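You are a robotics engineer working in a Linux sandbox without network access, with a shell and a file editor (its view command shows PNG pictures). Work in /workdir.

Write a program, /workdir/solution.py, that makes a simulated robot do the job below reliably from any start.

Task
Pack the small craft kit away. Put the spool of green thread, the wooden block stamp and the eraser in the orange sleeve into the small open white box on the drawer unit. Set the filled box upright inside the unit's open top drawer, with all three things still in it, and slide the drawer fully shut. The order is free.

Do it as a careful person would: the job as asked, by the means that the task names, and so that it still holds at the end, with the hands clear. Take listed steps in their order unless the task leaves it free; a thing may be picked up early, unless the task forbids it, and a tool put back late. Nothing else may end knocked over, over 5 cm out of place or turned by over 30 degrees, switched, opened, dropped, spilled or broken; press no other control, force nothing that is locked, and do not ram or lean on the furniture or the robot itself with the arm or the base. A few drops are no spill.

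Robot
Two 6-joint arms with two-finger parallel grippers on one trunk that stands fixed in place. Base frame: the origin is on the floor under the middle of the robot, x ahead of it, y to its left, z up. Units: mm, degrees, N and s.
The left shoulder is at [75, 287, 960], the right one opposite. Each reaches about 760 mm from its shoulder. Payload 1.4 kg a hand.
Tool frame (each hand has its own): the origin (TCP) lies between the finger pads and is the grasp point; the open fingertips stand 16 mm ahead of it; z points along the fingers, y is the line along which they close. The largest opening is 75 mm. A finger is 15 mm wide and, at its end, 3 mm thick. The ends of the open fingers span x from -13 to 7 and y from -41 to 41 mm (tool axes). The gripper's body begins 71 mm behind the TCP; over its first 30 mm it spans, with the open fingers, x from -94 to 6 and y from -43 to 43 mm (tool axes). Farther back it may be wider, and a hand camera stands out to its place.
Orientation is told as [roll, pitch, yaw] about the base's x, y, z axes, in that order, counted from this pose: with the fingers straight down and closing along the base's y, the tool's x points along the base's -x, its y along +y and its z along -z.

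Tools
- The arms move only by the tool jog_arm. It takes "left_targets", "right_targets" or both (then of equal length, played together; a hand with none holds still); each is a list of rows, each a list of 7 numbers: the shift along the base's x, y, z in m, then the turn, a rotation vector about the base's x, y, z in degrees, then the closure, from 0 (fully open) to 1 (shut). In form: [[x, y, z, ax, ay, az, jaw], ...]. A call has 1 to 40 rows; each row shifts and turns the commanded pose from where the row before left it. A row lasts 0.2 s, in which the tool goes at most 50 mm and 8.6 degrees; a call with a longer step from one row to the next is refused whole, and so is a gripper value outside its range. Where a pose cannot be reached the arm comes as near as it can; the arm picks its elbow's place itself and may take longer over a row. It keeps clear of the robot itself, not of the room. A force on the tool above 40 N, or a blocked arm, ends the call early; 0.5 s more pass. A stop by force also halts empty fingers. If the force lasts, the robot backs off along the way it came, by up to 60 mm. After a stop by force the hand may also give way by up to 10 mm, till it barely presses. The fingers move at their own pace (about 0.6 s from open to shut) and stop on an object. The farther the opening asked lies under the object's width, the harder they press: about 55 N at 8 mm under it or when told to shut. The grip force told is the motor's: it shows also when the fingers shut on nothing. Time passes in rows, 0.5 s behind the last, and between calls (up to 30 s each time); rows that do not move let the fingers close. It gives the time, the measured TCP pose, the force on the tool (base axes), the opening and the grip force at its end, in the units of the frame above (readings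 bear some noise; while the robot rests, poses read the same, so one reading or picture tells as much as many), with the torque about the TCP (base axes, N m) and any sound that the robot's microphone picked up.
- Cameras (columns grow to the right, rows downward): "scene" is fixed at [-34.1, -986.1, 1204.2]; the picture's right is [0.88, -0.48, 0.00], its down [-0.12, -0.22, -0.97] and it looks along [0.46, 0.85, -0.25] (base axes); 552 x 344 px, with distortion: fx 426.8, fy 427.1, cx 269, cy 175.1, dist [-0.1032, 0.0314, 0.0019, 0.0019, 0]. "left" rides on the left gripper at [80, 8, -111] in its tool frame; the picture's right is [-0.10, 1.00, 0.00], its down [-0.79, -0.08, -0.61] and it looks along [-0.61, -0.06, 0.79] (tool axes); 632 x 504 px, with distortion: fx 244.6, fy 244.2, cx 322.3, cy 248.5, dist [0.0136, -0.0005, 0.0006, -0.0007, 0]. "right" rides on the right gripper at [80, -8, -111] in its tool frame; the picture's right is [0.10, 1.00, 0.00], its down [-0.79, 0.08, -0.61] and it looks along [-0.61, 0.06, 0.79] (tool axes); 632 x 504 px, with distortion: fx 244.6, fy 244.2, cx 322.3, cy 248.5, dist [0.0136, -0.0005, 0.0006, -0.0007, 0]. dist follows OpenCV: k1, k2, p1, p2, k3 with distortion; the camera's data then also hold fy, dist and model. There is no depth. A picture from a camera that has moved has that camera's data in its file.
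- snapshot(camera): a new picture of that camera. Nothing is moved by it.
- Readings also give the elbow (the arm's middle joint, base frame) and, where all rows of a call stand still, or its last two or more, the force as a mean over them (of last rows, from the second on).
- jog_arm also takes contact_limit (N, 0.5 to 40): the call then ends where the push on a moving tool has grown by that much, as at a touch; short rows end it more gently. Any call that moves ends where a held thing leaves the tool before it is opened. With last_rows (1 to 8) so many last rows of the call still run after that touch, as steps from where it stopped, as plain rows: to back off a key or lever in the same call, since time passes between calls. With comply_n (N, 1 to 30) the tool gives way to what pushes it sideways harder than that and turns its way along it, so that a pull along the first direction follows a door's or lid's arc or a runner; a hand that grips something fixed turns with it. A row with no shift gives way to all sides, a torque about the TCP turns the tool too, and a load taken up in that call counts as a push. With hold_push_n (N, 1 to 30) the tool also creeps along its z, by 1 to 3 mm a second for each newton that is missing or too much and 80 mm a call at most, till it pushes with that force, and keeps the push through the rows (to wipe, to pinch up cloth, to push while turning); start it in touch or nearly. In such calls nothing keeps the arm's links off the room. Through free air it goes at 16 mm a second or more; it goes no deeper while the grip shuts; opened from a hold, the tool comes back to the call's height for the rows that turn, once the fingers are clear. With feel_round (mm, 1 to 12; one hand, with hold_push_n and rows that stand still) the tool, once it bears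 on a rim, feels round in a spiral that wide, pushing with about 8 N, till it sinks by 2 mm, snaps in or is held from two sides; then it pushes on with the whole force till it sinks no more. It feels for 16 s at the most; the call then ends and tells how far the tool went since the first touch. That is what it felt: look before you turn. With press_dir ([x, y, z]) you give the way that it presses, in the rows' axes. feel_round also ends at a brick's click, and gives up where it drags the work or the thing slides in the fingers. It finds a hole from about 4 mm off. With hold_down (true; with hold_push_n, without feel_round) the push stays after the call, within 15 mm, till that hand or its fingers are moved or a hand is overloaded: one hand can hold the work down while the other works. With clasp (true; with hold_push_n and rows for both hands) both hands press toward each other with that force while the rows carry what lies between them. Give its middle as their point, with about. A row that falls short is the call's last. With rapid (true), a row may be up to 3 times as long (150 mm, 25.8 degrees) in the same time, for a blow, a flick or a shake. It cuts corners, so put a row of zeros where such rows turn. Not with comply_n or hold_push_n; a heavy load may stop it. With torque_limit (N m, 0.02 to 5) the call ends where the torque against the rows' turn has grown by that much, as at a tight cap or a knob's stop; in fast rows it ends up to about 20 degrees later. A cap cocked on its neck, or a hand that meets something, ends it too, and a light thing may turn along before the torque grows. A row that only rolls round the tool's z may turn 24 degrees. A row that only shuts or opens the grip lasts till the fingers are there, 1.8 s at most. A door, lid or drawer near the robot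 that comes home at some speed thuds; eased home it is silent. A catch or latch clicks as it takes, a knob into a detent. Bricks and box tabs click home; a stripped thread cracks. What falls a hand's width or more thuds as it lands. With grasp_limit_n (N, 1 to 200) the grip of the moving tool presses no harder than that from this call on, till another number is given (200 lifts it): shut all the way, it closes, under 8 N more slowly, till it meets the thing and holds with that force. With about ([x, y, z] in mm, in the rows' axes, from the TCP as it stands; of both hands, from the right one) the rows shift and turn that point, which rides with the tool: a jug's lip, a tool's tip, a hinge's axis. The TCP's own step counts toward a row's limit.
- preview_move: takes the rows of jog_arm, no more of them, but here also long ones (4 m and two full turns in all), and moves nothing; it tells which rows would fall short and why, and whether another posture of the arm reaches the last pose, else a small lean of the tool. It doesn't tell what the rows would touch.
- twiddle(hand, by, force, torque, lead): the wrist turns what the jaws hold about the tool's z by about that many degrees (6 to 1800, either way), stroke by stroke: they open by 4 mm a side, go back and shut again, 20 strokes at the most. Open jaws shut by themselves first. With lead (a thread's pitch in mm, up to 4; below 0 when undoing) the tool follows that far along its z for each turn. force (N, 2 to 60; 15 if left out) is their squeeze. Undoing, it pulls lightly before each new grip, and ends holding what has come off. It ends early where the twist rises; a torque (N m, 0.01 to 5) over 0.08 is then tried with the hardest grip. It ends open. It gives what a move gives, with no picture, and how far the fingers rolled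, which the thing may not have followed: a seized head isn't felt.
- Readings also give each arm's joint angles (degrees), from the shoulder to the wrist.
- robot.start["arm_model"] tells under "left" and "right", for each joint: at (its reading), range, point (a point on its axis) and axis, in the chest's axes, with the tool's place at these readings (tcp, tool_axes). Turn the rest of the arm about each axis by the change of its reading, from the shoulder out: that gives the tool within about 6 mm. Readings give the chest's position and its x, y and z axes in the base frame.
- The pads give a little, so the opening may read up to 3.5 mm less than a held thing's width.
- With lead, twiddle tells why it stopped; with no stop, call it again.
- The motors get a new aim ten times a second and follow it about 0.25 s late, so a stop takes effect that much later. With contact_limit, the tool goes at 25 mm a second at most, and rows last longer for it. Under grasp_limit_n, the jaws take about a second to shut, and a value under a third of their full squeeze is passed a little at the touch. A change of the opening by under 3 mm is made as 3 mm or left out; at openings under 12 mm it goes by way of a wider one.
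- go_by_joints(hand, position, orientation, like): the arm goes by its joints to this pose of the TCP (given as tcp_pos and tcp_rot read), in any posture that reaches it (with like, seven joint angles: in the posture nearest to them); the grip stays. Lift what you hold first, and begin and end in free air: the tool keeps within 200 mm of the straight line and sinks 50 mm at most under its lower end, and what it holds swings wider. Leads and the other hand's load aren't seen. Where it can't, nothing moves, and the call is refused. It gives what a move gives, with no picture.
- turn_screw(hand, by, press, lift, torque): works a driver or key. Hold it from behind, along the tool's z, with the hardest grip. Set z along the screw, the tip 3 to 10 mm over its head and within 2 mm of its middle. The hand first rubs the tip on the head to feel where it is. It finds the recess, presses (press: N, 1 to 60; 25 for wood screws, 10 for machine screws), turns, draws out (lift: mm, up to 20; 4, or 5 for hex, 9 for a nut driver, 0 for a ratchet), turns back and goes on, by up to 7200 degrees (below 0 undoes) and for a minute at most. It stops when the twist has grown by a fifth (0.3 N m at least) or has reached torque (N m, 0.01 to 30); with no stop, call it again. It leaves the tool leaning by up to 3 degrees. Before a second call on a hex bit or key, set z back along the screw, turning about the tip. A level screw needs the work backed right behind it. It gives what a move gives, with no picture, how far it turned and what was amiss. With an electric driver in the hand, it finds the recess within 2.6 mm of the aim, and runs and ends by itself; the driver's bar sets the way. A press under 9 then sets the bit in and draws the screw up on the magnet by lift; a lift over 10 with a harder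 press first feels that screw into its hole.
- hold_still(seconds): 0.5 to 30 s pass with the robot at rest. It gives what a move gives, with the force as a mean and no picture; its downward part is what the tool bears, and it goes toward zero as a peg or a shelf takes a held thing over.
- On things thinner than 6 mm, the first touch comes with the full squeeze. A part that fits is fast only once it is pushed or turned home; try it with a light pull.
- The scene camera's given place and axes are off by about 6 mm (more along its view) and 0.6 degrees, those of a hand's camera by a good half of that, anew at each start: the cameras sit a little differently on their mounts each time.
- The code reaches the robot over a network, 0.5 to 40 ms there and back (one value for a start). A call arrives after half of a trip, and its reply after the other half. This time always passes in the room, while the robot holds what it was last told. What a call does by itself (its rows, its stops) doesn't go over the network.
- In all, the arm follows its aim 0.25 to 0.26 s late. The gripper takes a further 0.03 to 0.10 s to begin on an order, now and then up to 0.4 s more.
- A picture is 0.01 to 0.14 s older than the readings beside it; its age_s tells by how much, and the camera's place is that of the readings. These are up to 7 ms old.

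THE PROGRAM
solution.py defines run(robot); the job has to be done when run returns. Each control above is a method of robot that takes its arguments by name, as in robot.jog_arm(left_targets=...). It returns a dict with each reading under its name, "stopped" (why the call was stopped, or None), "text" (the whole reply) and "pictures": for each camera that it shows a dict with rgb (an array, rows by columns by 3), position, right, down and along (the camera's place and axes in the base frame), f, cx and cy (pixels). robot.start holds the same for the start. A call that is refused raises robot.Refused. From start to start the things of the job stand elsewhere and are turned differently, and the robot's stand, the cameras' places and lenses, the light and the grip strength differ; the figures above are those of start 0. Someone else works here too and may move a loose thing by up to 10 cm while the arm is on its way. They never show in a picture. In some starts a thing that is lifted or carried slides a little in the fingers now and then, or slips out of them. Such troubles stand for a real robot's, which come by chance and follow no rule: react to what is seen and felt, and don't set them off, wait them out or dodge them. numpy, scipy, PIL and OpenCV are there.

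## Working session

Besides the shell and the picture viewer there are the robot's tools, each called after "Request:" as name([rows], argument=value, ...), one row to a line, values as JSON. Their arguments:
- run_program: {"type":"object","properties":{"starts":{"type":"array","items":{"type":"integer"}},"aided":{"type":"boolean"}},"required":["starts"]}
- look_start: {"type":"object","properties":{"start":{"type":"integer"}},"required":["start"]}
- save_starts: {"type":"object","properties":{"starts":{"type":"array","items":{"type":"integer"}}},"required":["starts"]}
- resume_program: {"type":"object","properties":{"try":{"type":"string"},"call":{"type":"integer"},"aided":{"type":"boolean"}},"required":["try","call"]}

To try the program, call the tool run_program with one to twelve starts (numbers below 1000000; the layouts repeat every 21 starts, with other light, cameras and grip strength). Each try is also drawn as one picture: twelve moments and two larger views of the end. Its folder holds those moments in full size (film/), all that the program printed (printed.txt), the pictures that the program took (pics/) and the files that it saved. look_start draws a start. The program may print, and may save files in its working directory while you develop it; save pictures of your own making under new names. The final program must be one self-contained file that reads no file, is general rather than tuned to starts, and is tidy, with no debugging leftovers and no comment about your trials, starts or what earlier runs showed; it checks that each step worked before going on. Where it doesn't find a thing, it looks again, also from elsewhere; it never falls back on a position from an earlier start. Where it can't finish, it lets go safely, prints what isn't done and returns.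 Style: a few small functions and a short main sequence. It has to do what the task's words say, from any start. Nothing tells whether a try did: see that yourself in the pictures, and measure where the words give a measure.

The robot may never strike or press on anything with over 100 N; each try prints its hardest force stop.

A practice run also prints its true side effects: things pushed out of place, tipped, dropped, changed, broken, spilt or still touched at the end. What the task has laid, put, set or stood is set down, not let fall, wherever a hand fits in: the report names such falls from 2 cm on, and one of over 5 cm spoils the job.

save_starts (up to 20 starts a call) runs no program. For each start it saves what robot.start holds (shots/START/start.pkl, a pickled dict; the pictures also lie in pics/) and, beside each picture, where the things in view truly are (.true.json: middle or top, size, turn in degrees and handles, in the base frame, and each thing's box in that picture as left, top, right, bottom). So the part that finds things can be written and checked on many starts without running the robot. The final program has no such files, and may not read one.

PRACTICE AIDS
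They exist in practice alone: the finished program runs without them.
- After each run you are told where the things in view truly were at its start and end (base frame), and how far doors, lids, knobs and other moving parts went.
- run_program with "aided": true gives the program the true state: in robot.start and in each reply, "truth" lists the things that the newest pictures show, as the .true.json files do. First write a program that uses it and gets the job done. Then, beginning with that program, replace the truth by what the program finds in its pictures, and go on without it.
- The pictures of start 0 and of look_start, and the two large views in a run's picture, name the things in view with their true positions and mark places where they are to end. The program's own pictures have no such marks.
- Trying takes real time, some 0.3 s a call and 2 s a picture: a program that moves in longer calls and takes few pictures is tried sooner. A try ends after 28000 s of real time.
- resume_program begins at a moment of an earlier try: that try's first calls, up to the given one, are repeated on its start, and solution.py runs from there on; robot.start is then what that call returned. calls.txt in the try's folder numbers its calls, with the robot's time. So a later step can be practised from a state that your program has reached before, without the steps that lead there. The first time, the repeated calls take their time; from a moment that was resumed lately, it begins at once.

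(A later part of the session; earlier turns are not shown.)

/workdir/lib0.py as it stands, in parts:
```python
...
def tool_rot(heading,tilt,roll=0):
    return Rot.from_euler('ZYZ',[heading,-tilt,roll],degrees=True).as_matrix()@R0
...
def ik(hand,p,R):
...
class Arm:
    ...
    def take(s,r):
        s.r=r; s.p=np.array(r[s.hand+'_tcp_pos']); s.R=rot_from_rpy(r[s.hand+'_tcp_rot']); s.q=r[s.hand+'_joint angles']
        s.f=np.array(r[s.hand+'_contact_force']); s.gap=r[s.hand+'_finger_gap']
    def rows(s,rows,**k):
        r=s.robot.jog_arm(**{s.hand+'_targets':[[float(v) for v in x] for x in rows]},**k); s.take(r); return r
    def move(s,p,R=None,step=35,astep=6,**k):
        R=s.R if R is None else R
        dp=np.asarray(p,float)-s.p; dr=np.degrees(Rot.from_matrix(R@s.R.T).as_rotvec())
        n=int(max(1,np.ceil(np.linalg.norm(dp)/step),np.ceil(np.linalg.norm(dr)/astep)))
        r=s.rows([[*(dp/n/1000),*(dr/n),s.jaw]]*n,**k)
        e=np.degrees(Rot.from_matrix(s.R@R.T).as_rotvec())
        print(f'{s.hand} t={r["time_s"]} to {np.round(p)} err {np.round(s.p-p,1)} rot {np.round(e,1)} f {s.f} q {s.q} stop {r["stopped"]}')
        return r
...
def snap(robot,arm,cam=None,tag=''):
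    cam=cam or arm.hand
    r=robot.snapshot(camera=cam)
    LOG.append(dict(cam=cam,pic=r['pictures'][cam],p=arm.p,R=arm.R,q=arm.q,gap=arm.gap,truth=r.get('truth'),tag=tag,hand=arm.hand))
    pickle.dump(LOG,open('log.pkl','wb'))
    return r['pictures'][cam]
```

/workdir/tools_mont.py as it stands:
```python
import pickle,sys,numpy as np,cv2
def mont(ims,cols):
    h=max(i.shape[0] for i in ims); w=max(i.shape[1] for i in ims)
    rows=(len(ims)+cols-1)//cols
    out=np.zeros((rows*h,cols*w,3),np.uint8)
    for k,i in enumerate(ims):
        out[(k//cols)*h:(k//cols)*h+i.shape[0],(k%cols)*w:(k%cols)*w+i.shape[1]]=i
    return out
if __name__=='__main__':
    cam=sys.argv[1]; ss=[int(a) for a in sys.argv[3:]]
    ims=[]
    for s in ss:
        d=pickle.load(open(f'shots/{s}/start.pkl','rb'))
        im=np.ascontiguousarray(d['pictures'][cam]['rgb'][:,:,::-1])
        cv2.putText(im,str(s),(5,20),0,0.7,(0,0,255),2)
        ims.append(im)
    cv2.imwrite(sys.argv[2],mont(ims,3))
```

View /workdir/viz/a.png

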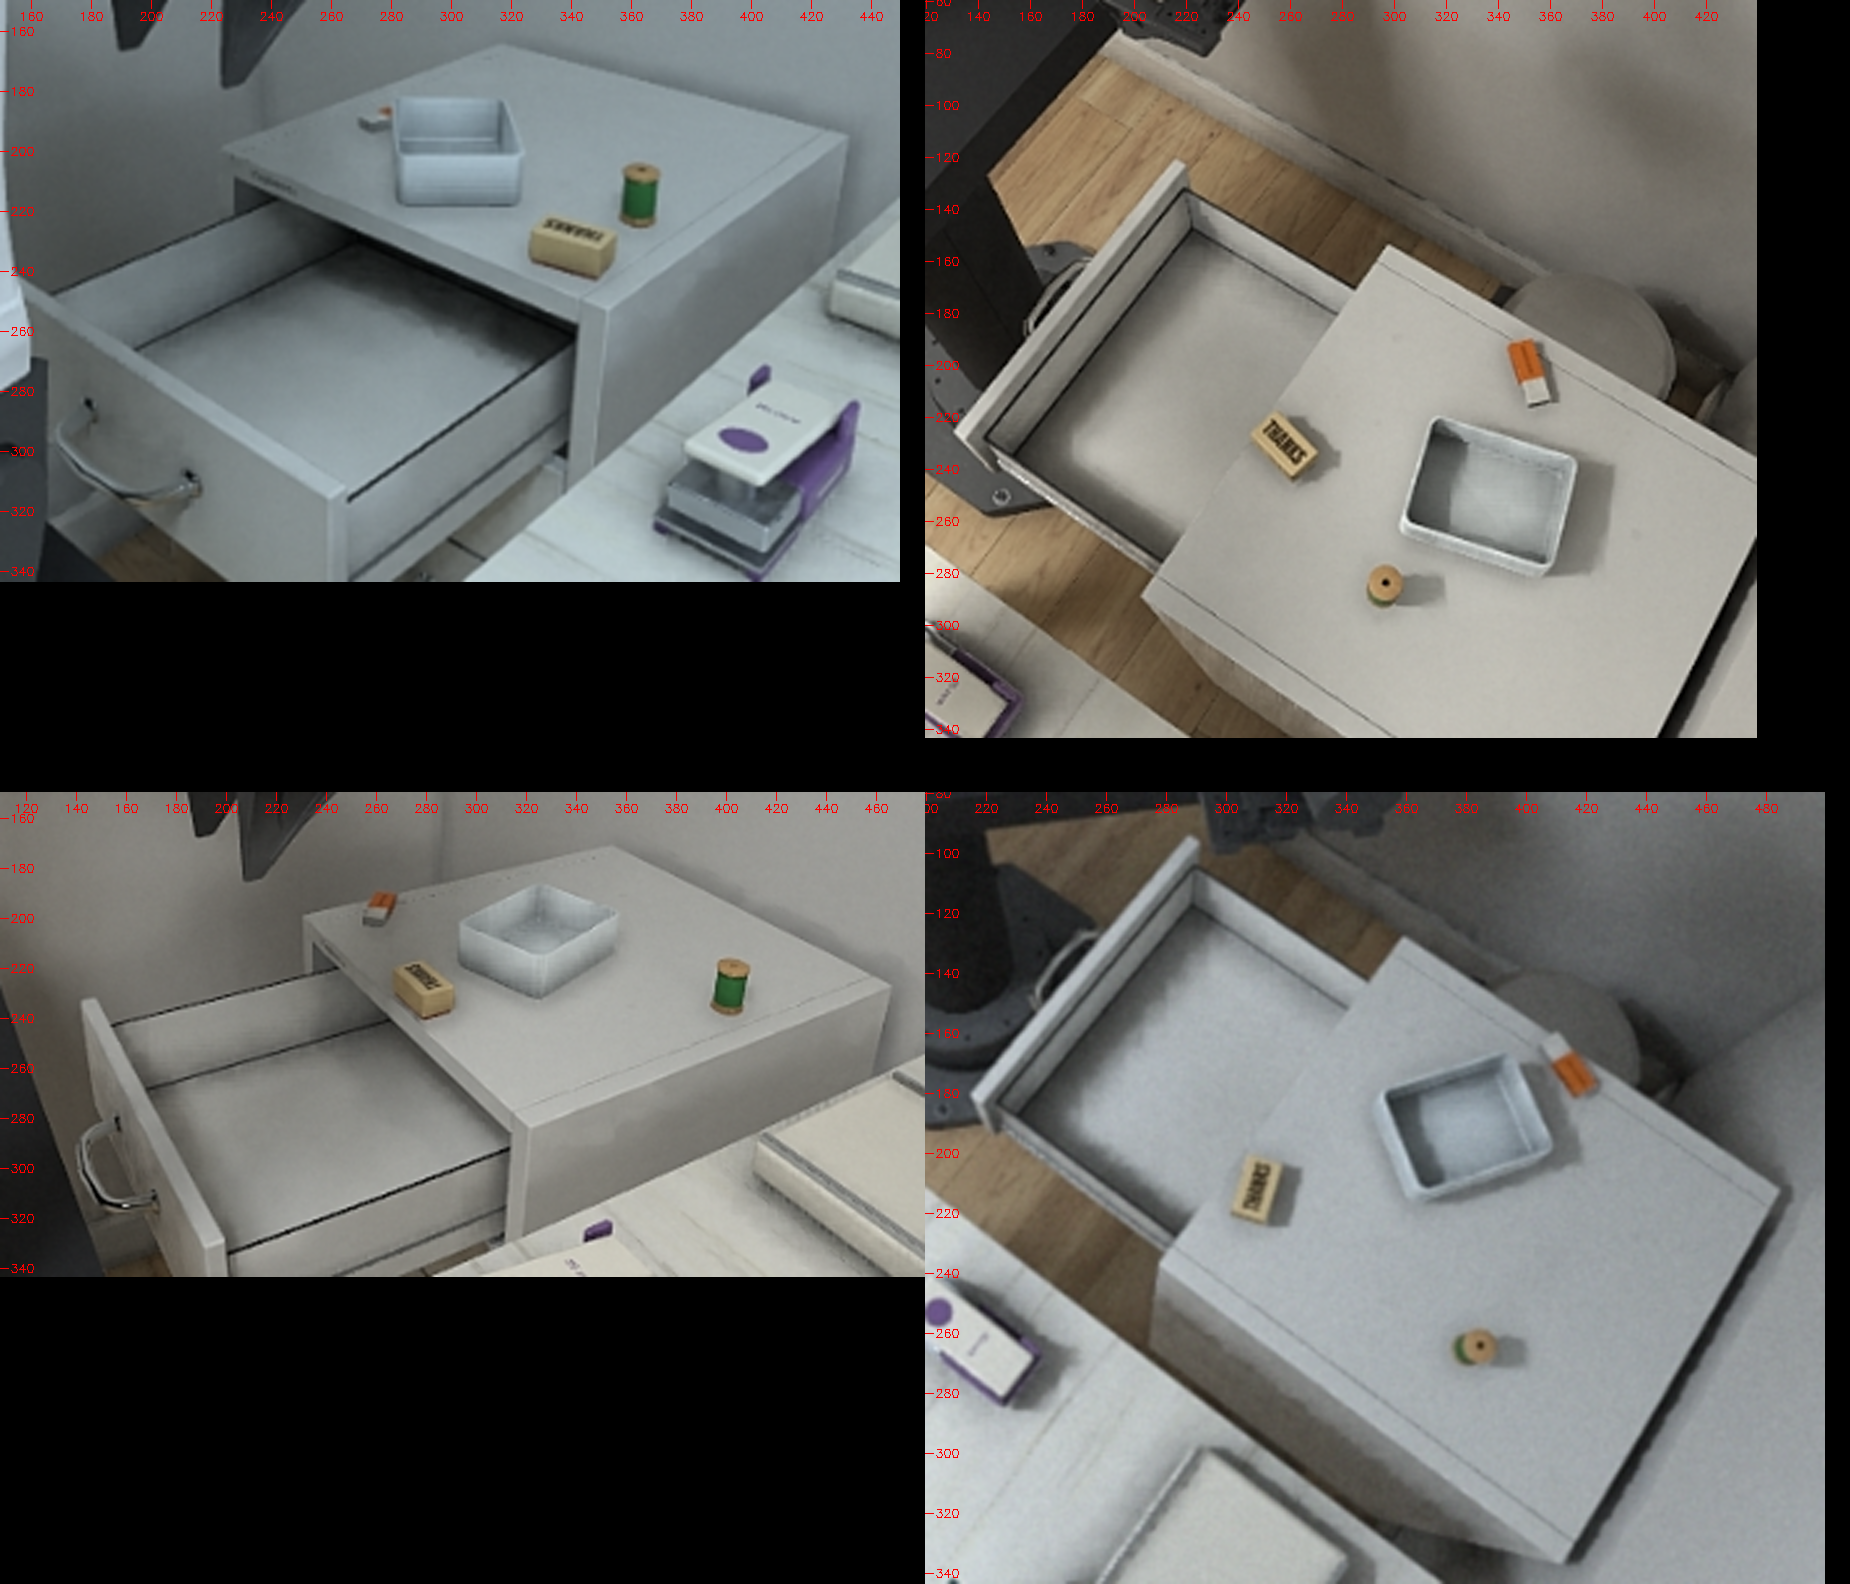

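```bash
cd /workdir; cat > dev.py <<'E'
import pickle,json,glob,numpy as np,cv2
from scipy.spatial.transform import Rotation as Rot
from tools_mont import mont
np.set_printoptions(precision=2,suppress=True,linewidth=170)
def start(s): return pickle.load(open(f'shots/{s}/start.pkl','rb'))
def truth(s):
    th={}
    for f in glob.glob(f'shots/{s}/pics/*.true.json'):
        for t in json.load(open(f))['things']: th[t['name']]=t
    return th
def rz(d): return Rot.from_euler('z',d,degrees=True).as_matrix()
def unit_pose(th):
    t=th['top craft drawer unit drawer inside']
    return np.array([t['top'][0],t['top'][1],0.]),t['yaw']+90
def cam_of(pic,d=np.zeros(6)):
    R=np.array([pic['right'],pic['down'],pic['along']]).T
    return np.array(pic['position'])+d[:3], Rot.from_rotvec(np.radians(d[3:])).as_matrix()@R
def proj(pic,P,d=np.zeros(6)):
    c,R=cam_of(pic,d); X=(np.atleast_2d(P)-c)@R
    x,y=X[:,0]/X[:,2],X[:,1]/X[:,2]; k1,k2,p1,p2,k3=pic['dist']; r2=x*x+y*y; g=1+k1*r2+k2*r2*r2
    return np.c_[pic['f']*(x*g+2*p1*x*y+p2*(r2+2*x*x))+pic['cx'],pic['fy']*(y*g+p1*(r2+2*y*y)+2*p2*x*y)+pic['cy']]
E
python3 - <<'E'
from dev import *
from scipy.optimize import least_squares
obs={4:(3,150,150,0,0,dict(FL=(222,146),BL=(499,44),BR=(849,136),FR=(606,311),DRo=(331,500),DRi=(345,487),WR=(348,500),flBL=(358,245),sp=(641,170))),
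42:(2.6,120,60,925,0,dict(FL=(1390,245),FR=(1143,596),DLo=(1176,160),DLi=(1186,166),DRo=(955,428),DRi=(965,436),WL=(1190,190),WR=(985,438),flL=(1193,229),flR=(1008,458),sp=(1385,582))),
8:(2.5,110,150,0,792,dict(FL=(303,915),BL=(614,846),BR=(891,986),FR=(528,1126),DLo=(82,1002),DRo=(208,1246),DRi=(223,1240),WR=(228,1253),sp=(733,966))),
2:(3,200,80,925,792,dict(FL=(1403,937),BL=(1779,1189),BR=(1565,1563),FR=(1160,1265),DLo=(1190,837),DRo=(972,1095),WL=(1197,867),WR=(996,1104),flL=(1195,906),sp=(1480,1346)))}
def pts(g):
    f,b,w,do,di,dw,dz,wu,wv,wz,fu,fv,fb=g
    return dict(FL=(f,w,780),FR=(f,-w,780),BL=(b,w,780),BR=(b,-w,780),DLo=(do,dw,dz),DRo=(do,-dw,dz),DLi=(di,dw,dz),DRi=(di,-dw,dz),WL=(wu,wv,wz),WR=(wu,-wv,wz),flL=(fu,fv,649),flR=(fu,-fv,649),flBL=(fb,fv,649))
S={s:(start(s)['pictures']['scene'],truth(s)) for s in obs}
def res(x):
    P=pts(x[:13]); r=[]
    for i,(s,(k,x0,y0,ox,oy,o)) in enumerate(obs.items()):
        pic,th=S[s]; d=x[13+6*i:19+6*i]; u,yaw=unit_pose(th)
        for n,(a,b) in o.items():
            X=np.array(th['thread spool']['centre'])+[0,0,22] if n=='sp' else u+rz(yaw)@P[n]
            r+=list(proj(pic,X,d)[0]-[(a-ox+.5)/k-.5+x0,(b-oy+.5)/k-.5+y0])
        r+=list(d/[8,8,8,1,1,1]*.5)
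    return r
o=least_squares(res,np.r_[30,450,200,-210,-190,180,760,-181,160,730,-181,160,181,np.zeros(24)])
print(o.x[:13]); print(o.x[13:].reshape(4,6)); print(np.abs(o.fun).max())
E
```

```text
[  40.11  459.77  199.32 -199.52 -187.69  174.12  753.62 -179.36  163.81  731.67 -178.42  158.72  175.52]
[[  0.59  -1.52   8.    -0.21  -0.11   0.08]
 [-11.34  -1.92 -12.82   0.66  -0.73   0.12]
 [ -5.14  -5.08   3.98  -0.06  -0.62   0.85]
 [  5.25   1.05  -5.3    0.13  -0.15  -0.57]]
1.3498213664607874
```

```bash
cd /workdir; cat > devfit.py <<'E'
from dev import *
from scipy.ndimage import map_coordinates
def unit_model(opened=240):
    """origin: middle of the top's front edge, on the floor"""
    f=-opened
    S=[]
    def seg(a,b,tag): S.append((np.array(a,float),np.array(b,float),tag))
    for s in(1,-1):
        seg((0,200*s,780),(420,200*s,780),'side')
        seg((0,182*s,780),(420,182*s,780),'seam')
        seg((0,200*s,780),(0,200*s,600),'post')
        seg((f+19,162*s,730),(0,162*s,730),'wall')
        seg((f+19,160*s,649),(100,160*s,649),'floor')
        seg((f,178*s,757),(f,178*s,640),'fpost')
    seg((0,-200,780),(0,200,780),'front'); seg((420,-200,780),(420,200,780),'back')
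    seg((0,-182,762),(0,182,762),'under')
    seg((f,-178,757),(f,178,757),'fo'); seg((f+16,-178,757),(f+16,178,757),'fi')
    seg((f+19,-160,730),(f+19,160,730),'iw'); seg((f+19,-160,649),(f+19,160,649),'if')
    return S
def draw(pic,segs,d=np.zeros(6),k=1,col=(0,0,255),im=None):
    if im is None: im=cv2.resize(np.ascontiguousarray(pic['rgb'][:,:,::-1]),None,fx=k,fy=k,interpolation=cv2.INTER_CUBIC)
    c,R=cam_of(pic,d)
    for a,b,*_ in segs:
        P=np.linspace(a,b,40); P=P[(P-c)@R[:,2]>20]
        if len(P)<2: continue
        q=(proj(pic,P,d)+.5)*k-.5
        for p in q:
            if abs(p).max()<5000: cv2.circle(im,(int(round(p[0])),int(round(p[1]))),0,col,-1 if k<2 else 2)
    return im
def place(S,o,yaw): return [(o+rz(yaw)@a,o+rz(yaw)@b,t) for a,b,t in S]
def cuboid(size):
    l,w,h=size; S=[]
    c=[(-l/2,-w/2),(l/2,-w/2),(l/2,w/2),(-l/2,w/2)]
    for i in range(4):
        for z in(0,h): S.append((np.array([*c[i],z]),np.array([*c[(i+1)%4],z]),''))
        S.append((np.array([*c[i],0]),np.array([*c[i],h]),''))
    return S
def world(th):
    u,yaw=unit_pose(th); S=place(unit_model(),u+rz(yaw)@[40,0,0],yaw)
    for n in('thread spool','storage box','wood block stamp','eraser'):
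        t=th[n]; S+=place(cuboid(t['size']),np.array([*t['centre'][:2],780]),t['yaw'])
    return S
E
python3 - <<'E'
from devfit import *
L=pickle.load(open('runs/004_start0/log.pkl','rb'))
W=world(truth(0))
cv2.imwrite('viz/a.png',mont([draw(L[i]['pic'],W) for i in (0,2,3,7,9,11,15,18,22)],3))
E
```

```text
(no output)
```

View /workdir/viz/a.png

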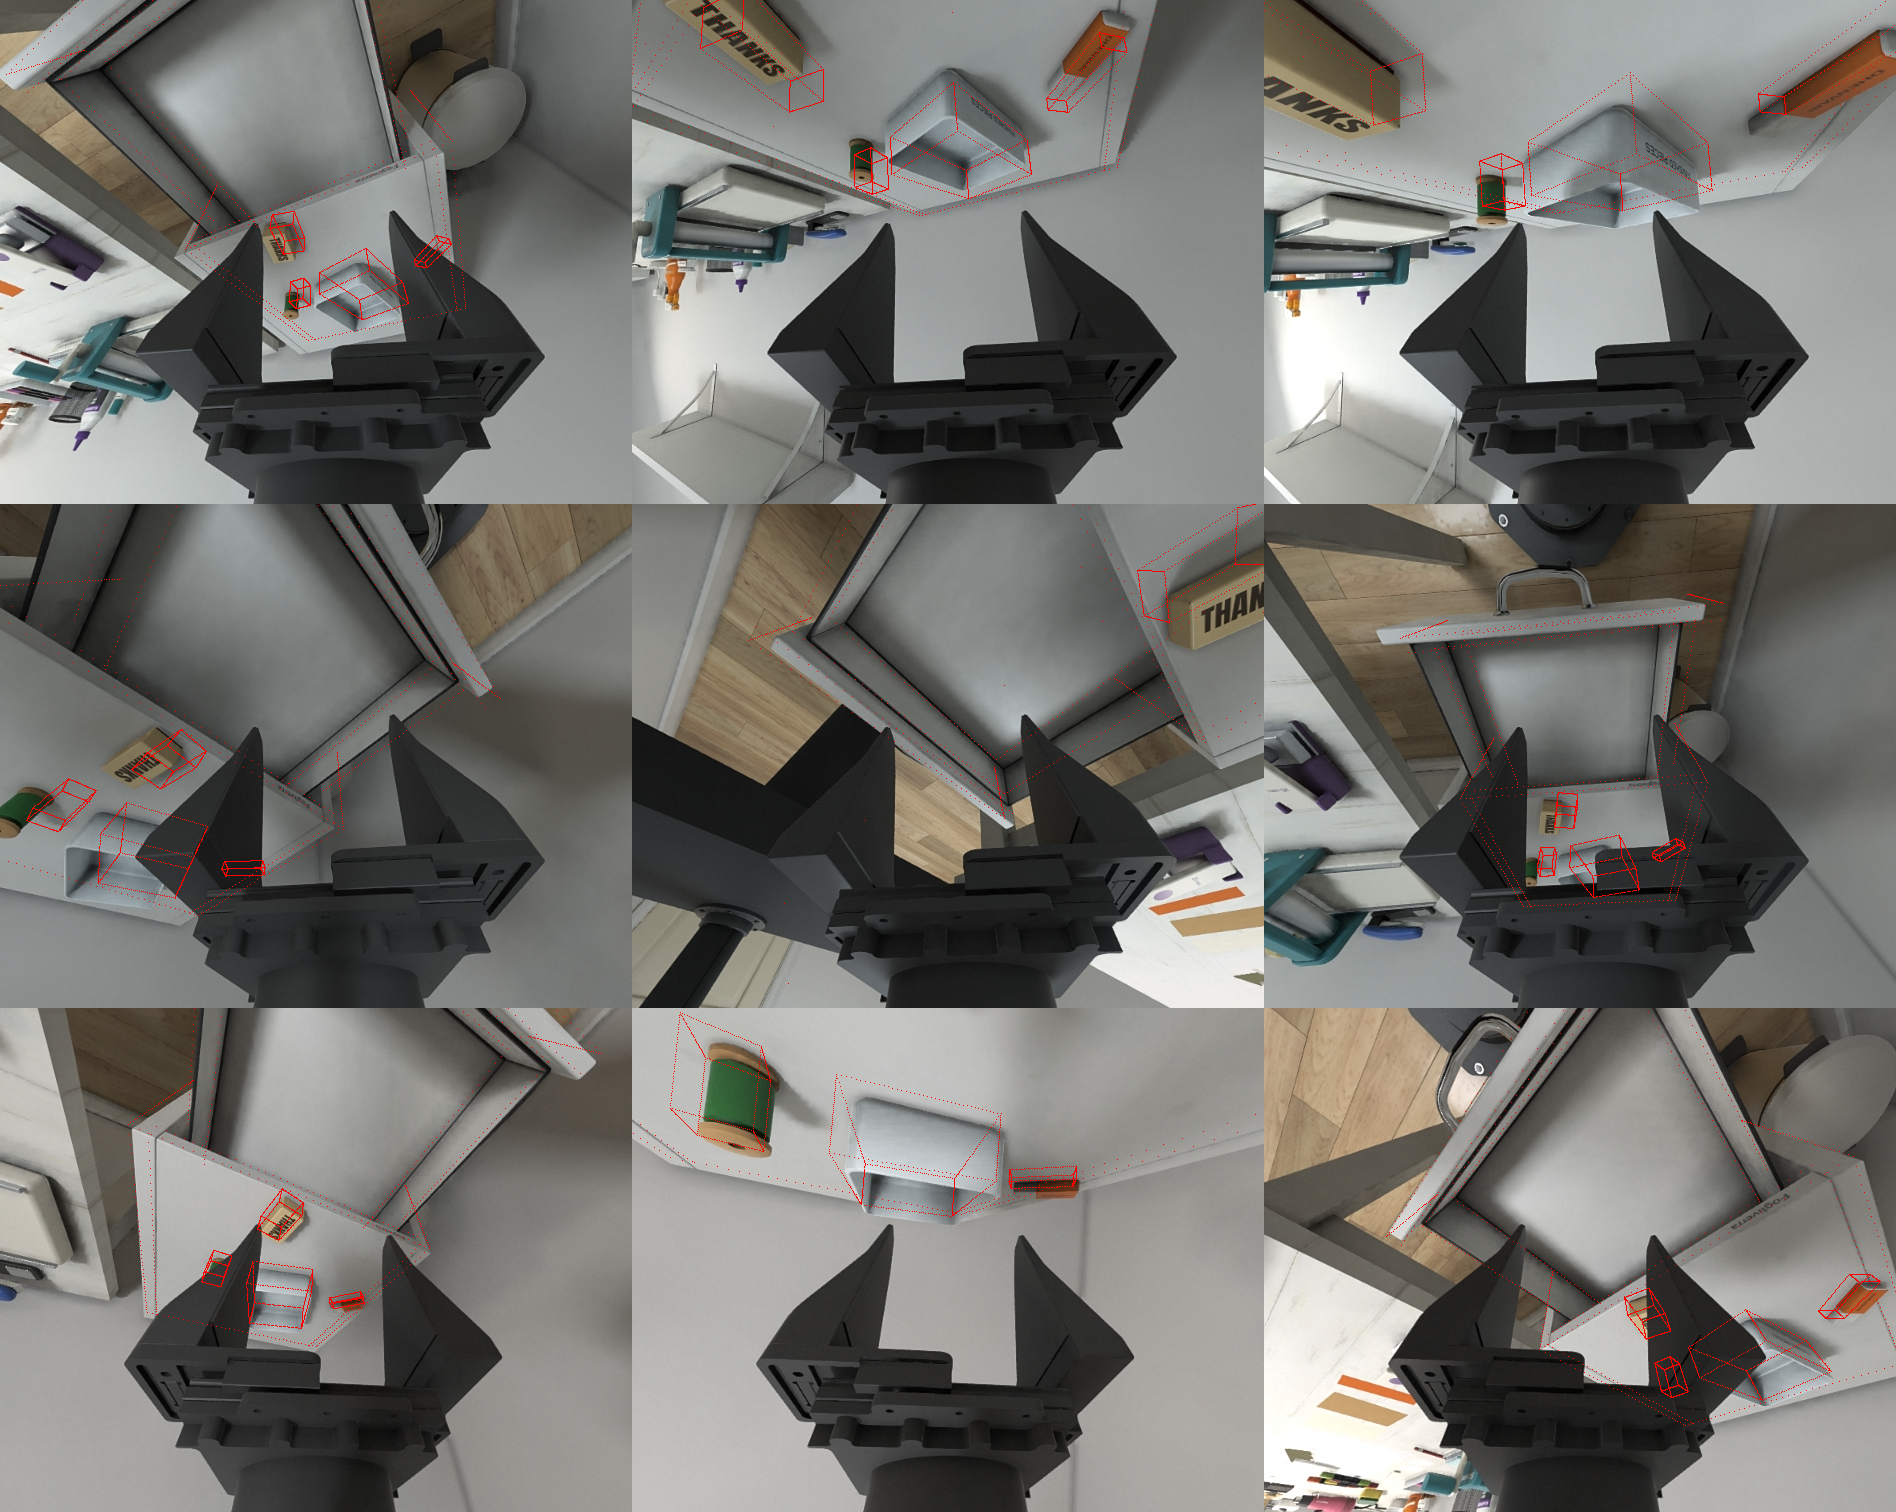

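```bash
cd /workdir; cat >> devfit.py <<'E'

from scipy.optimize import least_squares
def solids(th,opened=240):
    u,yaw=unit_pose(th); o=u+rz(yaw)@[40,0,0]; f=-opened
    B=[((0,-200,762),(420,200,780)),((0,182,0),(420,200,780)),((0,-200,0),(420,-182,780)),((f,-178,640),(f+16,178,757)),
       ((f+16,160,640),(f+400,163,730)),((f+16,-163,640),(f+400,-160,730)),((f+16,-160,640),(f+19,160,730)),((f+16,-160,640),(f+400,160,649))]
    out=[(o,rz(yaw),np.array(a,float),np.array(b,float)) for a,b in B]
    for n in('thread spool','storage box','wood block stamp','eraser'):
        t=th[n]; l,w,h=t['size']; out.append((np.array([*t['centre'][:2],780]),rz(t['yaw']),np.array([-l/2,-w/2,0]),np.array([l/2,w/2,h])))
    return out
def visible(P,c,B,m=1.5):
    ok=np.ones(len(P),bool)
    for o,R,lo,hi in B:
        p=(P-o)@R; d=(c-o)@R-p; d[np.abs(d)<1e-9]=1e-9
        mm=np.minimum(m,(hi-lo)/2.5)
        t0=(lo+mm-p)/d; t1=(hi-mm-p)/d
        a=np.minimum(t0,t1).max(1); b=np.maximum(t0,t1).min(1)
        ok&=~((a<b)&(b>0)&(a<1))
    return ok
def samples(S,step=8):
    P=[];T=[];G=[]
    for a,b,t in S:
        L=np.linalg.norm(b-a); n=max(2,int(L/step))
        for k in (np.arange(n)+.5)/n: P.append(a+k*(b-a)); T.append((b-a)/L); G.append(t)
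    return np.array(P),np.array(T),np.array(G)
def gripmask(L,cam,gap):
    ims=[l['pic']['rgb'].astype(np.float32).mean(2) for l in L if l['cam']==cam and abs(l['gap']-gap)<2]
    m=(np.max(ims,0)<95)
    m=cv2.morphologyEx(m.astype(np.uint8),cv2.MORPH_CLOSE,np.ones((9,9)))
    return cv2.dilate(m,np.ones((9,9)))>0
def edge_maps(rgb,sig,mask=None,nb=12):
    g=np.log(rgb.astype(np.float32)+12); g=cv2.GaussianBlur(g,(0,0),0.8)
    gx=cv2.Sobel(g,-1,1,0,scale=1/8); gy=cv2.Sobel(g,-1,0,1,scale=1/8)
    k=np.argmax(gx*gx+gy*gy,2)[...,None]; gx=np.take_along_axis(gx,k,2)[...,0]; gy=np.take_along_axis(gy,k,2)[...,0]
    e=cv2.Canny((gx*20000).astype(np.int16),(gy*20000).astype(np.int16),120,240,L2gradient=True)>0
    if mask is not None: e&=~mask
    ang=np.arctan2(gy,gx)%np.pi
    D=[]
    for b in range(nb):
        da=np.abs((ang-b*np.pi/nb+np.pi/2)%np.pi-np.pi/2)
        D.append(cv2.distanceTransform((~(e&(da<np.radians(15)))).astype(np.uint8),cv2.DIST_L2,5))
    return np.array(D),e
def projm(pic,P,ds):
    c,R=cam_of(pic); Rs=Rot.from_rotvec(np.radians(ds[:,3:])).as_matrix()@R
    X=(P[None]-(c+ds[:,None,:3]))@Rs
    z=np.maximum(X[...,2],1); x,y=X[...,0]/z,X[...,1]/z; k1,k2,p1,p2,k3=pic['dist']; r2=np.minimum(x*x+y*y,9); g=1+k1*r2+k2*r2*r2
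    return np.stack([pic['f']*(x*g+2*p1*x*y+p2*(r2+2*x*x))+pic['cx'],pic['fy']*(y*g+p1*(r2+2*y*y)+2*p2*x*y)+pic['cy']],-1)
def fit_cam(pic,th,mask,S=None,sd=(8,8,8,3,3,3),seed=0):
    P,T,G=samples(S or world(th),10); c,R=cam_of(pic); H,W=pic['rgb'].shape[:2]
    ok=visible(P,c,solids(th))&((P-c)@R[:,2]>30); P,T,G=P[ok],T[ok],G[ok]
    q=proj(pic,P); ok=(q[:,0]>-20)&(q[:,0]<W+20)&(q[:,1]>-20)&(q[:,1]<H+20); P,T,G,q=P[ok],T[ok],G[ok],q[ok]
    t=proj(pic,P+T)-q; b=np.round((np.arctan2(t[:,1],t[:,0])+np.pi/2)%np.pi/np.pi*12).astype(int)%12
    D,e=edge_maps(pic['rgb'],1,mask)
    rng=np.random.default_rng(seed); mu=np.zeros(6); C=np.diag(np.square(sd)); sd=np.array(sd)
    for s in (10,8,6,5,4,3,3,2,2,2,1.5,1.5,1.5,1.5):
        ds=rng.multivariate_normal(mu,C,600); q=np.round(projm(pic,P,ds)).astype(int)
        ins=(q[...,0]>=0)&(q[...,0]<W)&(q[...,1]>=0)&(q[...,1]<H)
        x=q[...,0].clip(0,W-1); y=q[...,1].clip(0,H-1)
        v=np.exp(-.5*(D[b[None],y,x]/s)**2); v=np.where(ins&~mask[y,x],v,.4)
        sc=v.sum(1)-1.0*((ds/sd)**2).sum(1)
        el=ds[np.argsort(-sc)[:40]]; mu=el.mean(0); C=np.cov(el.T)*1.6+np.diag((sd*0.02)**2)
    return mu,sc.max()/len(P)
E
cat > /tmp/e1.py <<'E'
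import sys; sys.path.insert(0,'/workdir')
from devfit import *
from lib0 import ik
import time
L=pickle.load(open('runs/004_start0/log.pkl','rb')); th=truth(0)
M={c:gripmask(L,c,75) for c in('left','right')}
ims=[]
for i,l in enumerate(L):
    t=time.time()
    d,sc=fit_cam(l['pic'],th,M[l['cam']])
    Rd=Rot.from_rotvec(np.radians(d[3:])).as_matrix(); c=np.array(l['pic']['position'])
    p=c+d[:3]+Rd@(l['p']-c); R=Rd@l['R']
    print(i,l['cam'],'cam',d[:3],'rot',d[3:],'rot tool',l['R'].T@d[3:],'tcp',p-l['p'],'dq',ik(l['hand'],p,R)[0]-ik(l['hand'],l['p'],l['R'])[0],round(sc,2))
    ims.append(draw(l['pic'],world(th),d,k=1.5))
cv2.imwrite('viz/a.png',mont([ims[i] for i in (0,2,7,11)],2))
E
python3 /tmp/e1.py
```

```text
0 left cam [ 9.07  0.4  -0.93] rot [1.74 2.52 1.29] rot tool [-0.99  2.96 -1.14] tcp [ 5.63  5.38 -6.03] dq [  0.89   8.34 -14.18   8.92   0.2   -0.37] 0.69
1 left cam [ -0.67   7.08 -14.32] rot [2.67 4.83 1.24] rot tool [-0.82  5.5  -1.05] tcp [ -6.2   12.92 -25.18] dq [ 0.92  4.41 -3.47  4.59 -0.13 -0.38] 0.68
2 left cam [13.82 -3.95  7.57] rot [-0.59  0.5   1.33] rot tool [-0.38  0.21 -1.48] tcp [15.05 -1.42  7.16] dq [  0.54   5.51 -11.75   6.45   0.01  -1.09] 0.7
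3 left cam [ 3.73  6.21 -5.34] rot [0.64 2.97 0.68] rot tool [-0.1   2.97 -0.96] tcp [  3.83   7.8  -12.36] dq [ 0.96  4.42 -7.56  6.1  -0.71 -0.39] 0.69
4 left cam [-0.44  5.88 -7.67] rot [0.02 3.06 0.05] rot tool [ 0.6   2.78 -1.12] tcp [  0.17   5.98 -14.19] dq [ 0.8   3.86 -6.51  5.42 -1.3  -0.69] 0.64
5 left cam [10.61  2.39 -3.07] rot [1.45 2.99 1.5 ] rot tool [-0.78  3.32 -1.27] tcp [  8.94   6.79 -10.24] dq [ 1.28  5.11 -7.58  5.79 -0.34 -0.42] 0.7
6 left cam [ 9.33  3.4  -1.81] rot [1.68 1.92 2.04] rot tool [-0.03  2.54 -2.06] tcp [ 7.5   8.7  -5.28] dq [  1.5    6.12 -10.12   6.55   0.01  -0.54] 0.67
7 left cam [14.69  5.65 -7.04] rot [2.11 2.47 1.47] rot tool [-3.24 -0.01 -1.49] tcp [ 8.36 11.17 -7.23] dq [ 1.66  3.84 -5.01  4.41  0.32  0.18] 0.66
8 left cam [ 9.92  4.79 -0.99] rot [1.54 2.02 1.92] rot tool [ 0.13  2.53 -1.93] tcp [ 7.76  9.68 -4.42] dq [ 1.65  5.66 -9.41  6.29 -0.15 -0.26] 0.68
9 left cam [ 4.11  9.85 -7.8 ] rot [2.2  1.72 1.74] rot tool [ 2.75  0.56 -1.73] tcp [ 2.4  12.37 -8.14] dq [ 1.23  1.88 -1.25  2.16  0.25 -0.52] 0.82
10 left cam [ 8.71  2.88 -1.37] rot [1.73 2.02 1.52] rot tool [-0.04  2.67 -1.49] tcp [ 6.18  7.79 -5.02] dq [ 1.28  5.91 -9.74  6.48 -0.01 -0.23] 0.67
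11 left cam [16.85 -3.83 -1.51] rot [3.42 2.24 1.78] rot tool [-3.4   2.24 -1.83] tcp [12.5   5.37 -4.72] dq [ 1.41  6.47 -9.33  6.84  0.96 -0.42] 0.57
12 left cam [16.81  1.98 -1.31] rot [2.53 2.35 1.73] rot tool [-2.5   2.36 -1.75] tcp [12.29  9.34 -4.7 ] dq [ 2.04  4.78 -6.45  5.11  0.27  0.3 ] 0.53
13 left cam [ 6.84  1.16 -7.12] rot [2.5  0.36 1.74] rot tool [-2.49  0.36 -1.75] tcp [ 6.27  8.48 -7.82] dq [ 0.92  1.63 -0.82  1.18  1.55 -0.85] 0.5
14 left cam [16.17 -0.15 -2.2 ] rot [3.01 2.25 1.68] rot tool [-2.99  2.25 -1.7 ] tcp [11.85  8.09 -5.5 ] dq [ 1.72  5.25 -7.07  5.51  0.66  0.02] 0.58
15 right cam [ 4.2  -6.12  0.12] rot [-0.11  1.22  0.63] rot tool [-0.42  1.19 -0.57] tcp [ 1.68 -5.32 -1.88] dq [-0.82  1.38 -2.06  1.74  0.78 -1.35] 0.7
16 right cam [ 3.03 -6.1   0.79] rot [-0.4   1.34  1.03] rot tool [-0.55  1.39 -0.89] tcp [ 0.2  -4.85 -1.96] dq [-0.63  1.87 -3.29  2.73  0.89 -1.44] 0.7
17 right cam [ 3.03 -5.04 -2.75] rot [-0.62  1.27  0.98] rot tool [-0.6   1.41 -0.78] tcp [ 1.15 -3.42 -6.05] dq [-0.51  1.64 -2.26  2.04  0.9  -1.18] 0.69
18 right cam [ 0.34 -8.93 -3.16] rot [-0.99  1.01  1.1 ] rot tool [-0.55  1.33 -1.07] tcp [-1.11 -6.76 -6.43] dq [-0.65  0.22  0.22  0.87  1.06 -1.46] 0.69
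19 right cam [-5.4  -3.88 -4.47] rot [-0.86  1.04 -0.4 ] rot tool [ 0.52  1.31 -0.09] tcp [-4.73 -4.56 -7.65] dq [-0.05 -1.39  3.54 -0.84 -0.47 -0.11] 0.69
20 right cam [ 5.11 -9.12 -0.65] rot [-0.62  1.37  0.91] rot tool [-0.47  1.51 -0.78] tcp [ 2.76 -7.99 -3.96] dq [-1.13  1.01 -1.27  1.62  1.21 -1.66] 0.71
21 right cam [ 6.7  -6.73 -0.29] rot [-0.77  1.11  0.37] rot tool [-0.12  1.35 -0.36] tcp [ 4.16 -7.87 -2.17] dq [-1.01  1.79 -2.68  2.24  0.13 -1.38] 0.66
22 right cam [ 1.88 -1.28 -1.05] rot [-0.67  1.06  0.84] rot tool [ 1.25  0.17 -0.83] tcp [ 0.63 -1.74 -1.48] dq [-0.24  1.53 -2.28  2.02  0.06 -1.08] 0.66
23 right cam [ 6.62 -5.85 -0.67] rot [-0.77  1.19  0.36] rot tool [-0.17  1.41 -0.36] tcp [ 3.9  -7.03 -2.57] dq [-0.93  2.04 -3.04  2.41  0.15 -1.3 ] 0.67
24 right cam [ 7.42 -2.94 -3.91] rot [-0.79  1.    0.43] rot tool [-1.28 -0.04 -0.43] tcp [ 5.08 -4.91 -3.67] dq [-0.94  1.48 -1.75  1.53  0.16 -1.38] 0.85
25 right cam [ 5.46 -4.3  -0.9 ] rot [-0.93  1.12  0.74] rot tool [ 0.01  1.46 -0.75] tcp [ 2.51 -5.43 -2.9 ] dq [-0.6   2.12 -3.11  2.44 -0.01 -1.34] 0.67
26 right cam [ 6.45 -2.11  2.46] rot [-0.93  1.28  0.31] rot tool [ 0.93  1.27 -0.31] tcp [ 3.92 -3.48  0.56] dq [-0.74  2.15 -3.45  2.86  0.18 -1.05] 0.61
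27 right cam [-1.89 -7.04 12.21] rot [0.65 0.1  0.3 ] rot tool [-0.65  0.1  -0.31] tcp [-2.13 -5.34 12.15] dq [-0.51 -1.58 -0.17  1.38  0.54 -0.81] 0.48
28 right cam [-8.67 -2.51 11.55] rot [ 0.02 -1.09  0.27] rot tool [-0.02 -1.09 -0.27] tcp [-6.6  -2.07 13.13] dq [ 0.72 -2.33  0.62  0.92 -0.74  0.45] 0.49
29 right cam [ 6.04 -2.55  2.21] rot [-0.89  1.26  0.38] rot tool [ 0.89  1.26 -0.38] tcp [ 3.52 -3.75  0.34] dq [-0.73  1.97 -3.09  2.65  0.2  -1.12] 0.62
```

View /workdir/viz/a.png

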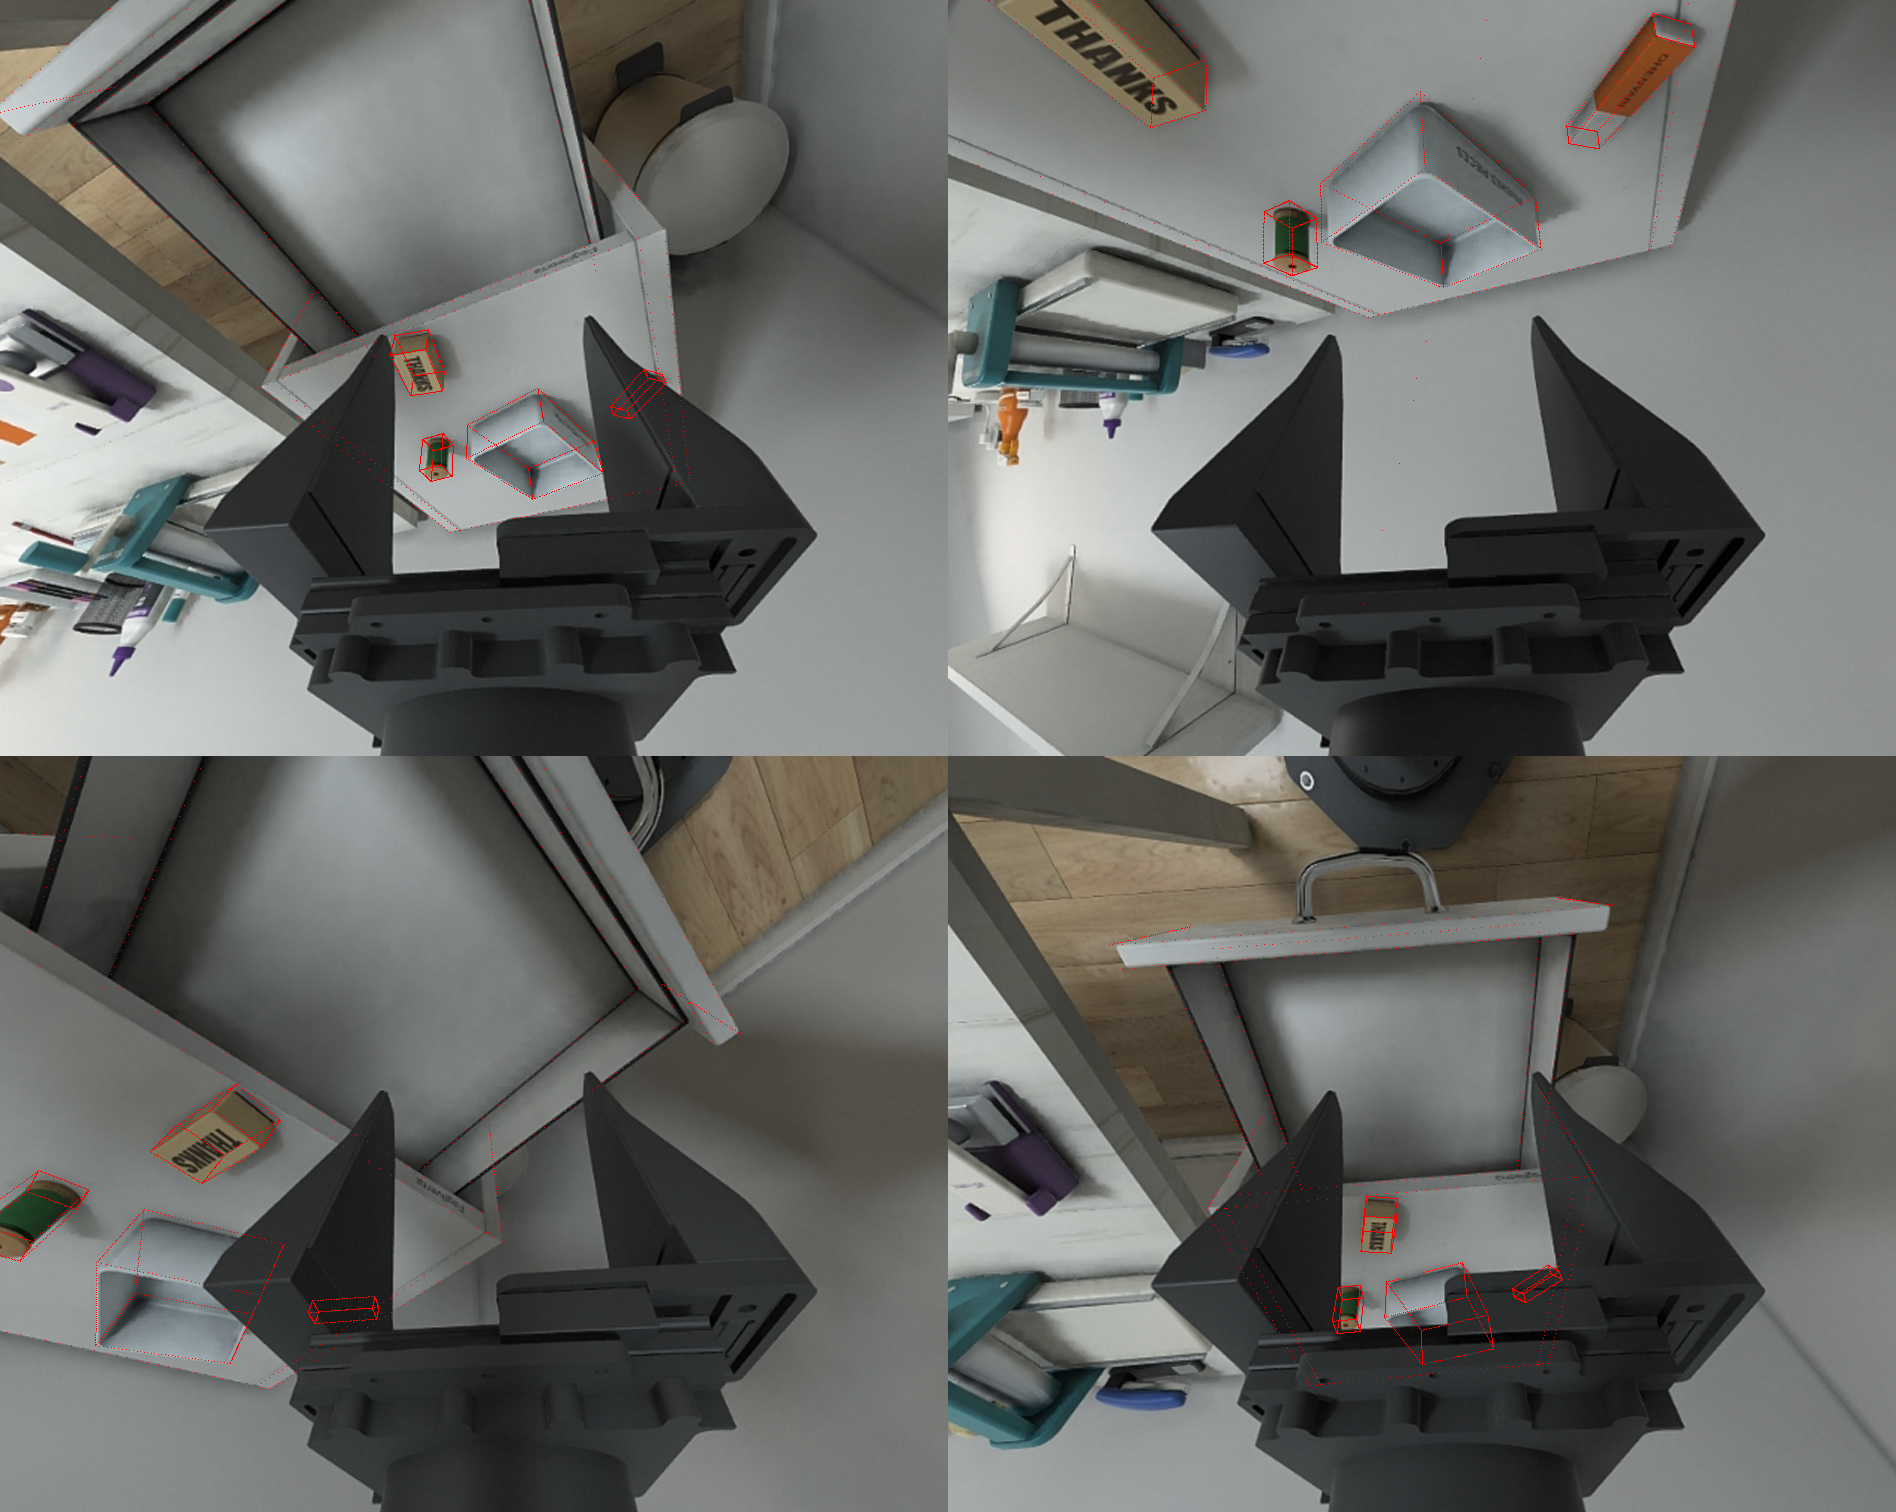

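```bash
cd /workdir
cat lib0.py > solution.py; cat >> solution.py <<'E'
def st(a,tag,p,R):
    e=np.degrees(Rot.from_matrix(a.R@R.T).as_rotvec())
    print(f'   {tag} t={a.r["time_s"]} err {np.round(a.p-p,1)} rot {np.round(e,1)} f {a.f}')
def run(robot):
    L=Arm(robot,'left'); Rr=Arm(robot,'right')
    Rr.move([250,-350,1016],tool_rot(0,0))
    a=L
    cp,cR=a.p.copy(),a.R.copy()
    def go(p,R,step=35,astep=6):
        nonlocal cp,cR
        p=np.array(p,float)
        dp=p-cp; dr=np.degrees(Rot.from_matrix(R@cR.T).as_rotvec())
        n=int(max(1,np.ceil(np.linalg.norm(dp)/step),np.ceil(np.linalg.norm(dr)/astep)))
        a.rows([[*(dp/n/1000),*(dr/n),a.jaw]]*n); cp,cR=p,R
        st(a,f'go {p}',p,R)
        for i in range(2):
            a.take(robot.hold_still(seconds=0.5)); st(a,'    hold',p,R)
    R=tool_rot(-25,40)
    go([500,50,950],R); snap(robot,a)
    for d in ([0,0,40],[0,0,-30],[40,0,0],[-40,0,0],[0,40,0],[0,-40,0]):
        go(np.array([580,50,900])+d,R); go([580,50,900],R); snap(robot,a)
    for d in ([3,0,0],[6,0,0],[3,0,0],[0,0,0],[0,3,0],[0,6,0],[0,0,0],[0,0,-3],[0,0,-6],[0,0,-3],[0,0,0]):
        go(np.array([580,50,900])+d,R)
    go([400,0,900],tool_rot(-40,10)); snap(robot,a)
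    go([400,0,900],tool_rot(-40,10,60)); snap(robot,a)
    go([400,0,900],tool_rot(-40,10)); snap(robot,a)
    go([400,0,900],tool_rot(-40,10,-60)); snap(robot,a)
    go([400,0,900],tool_rot(-40,10)); snap(robot,a)
E
```

```text
(no output)
```

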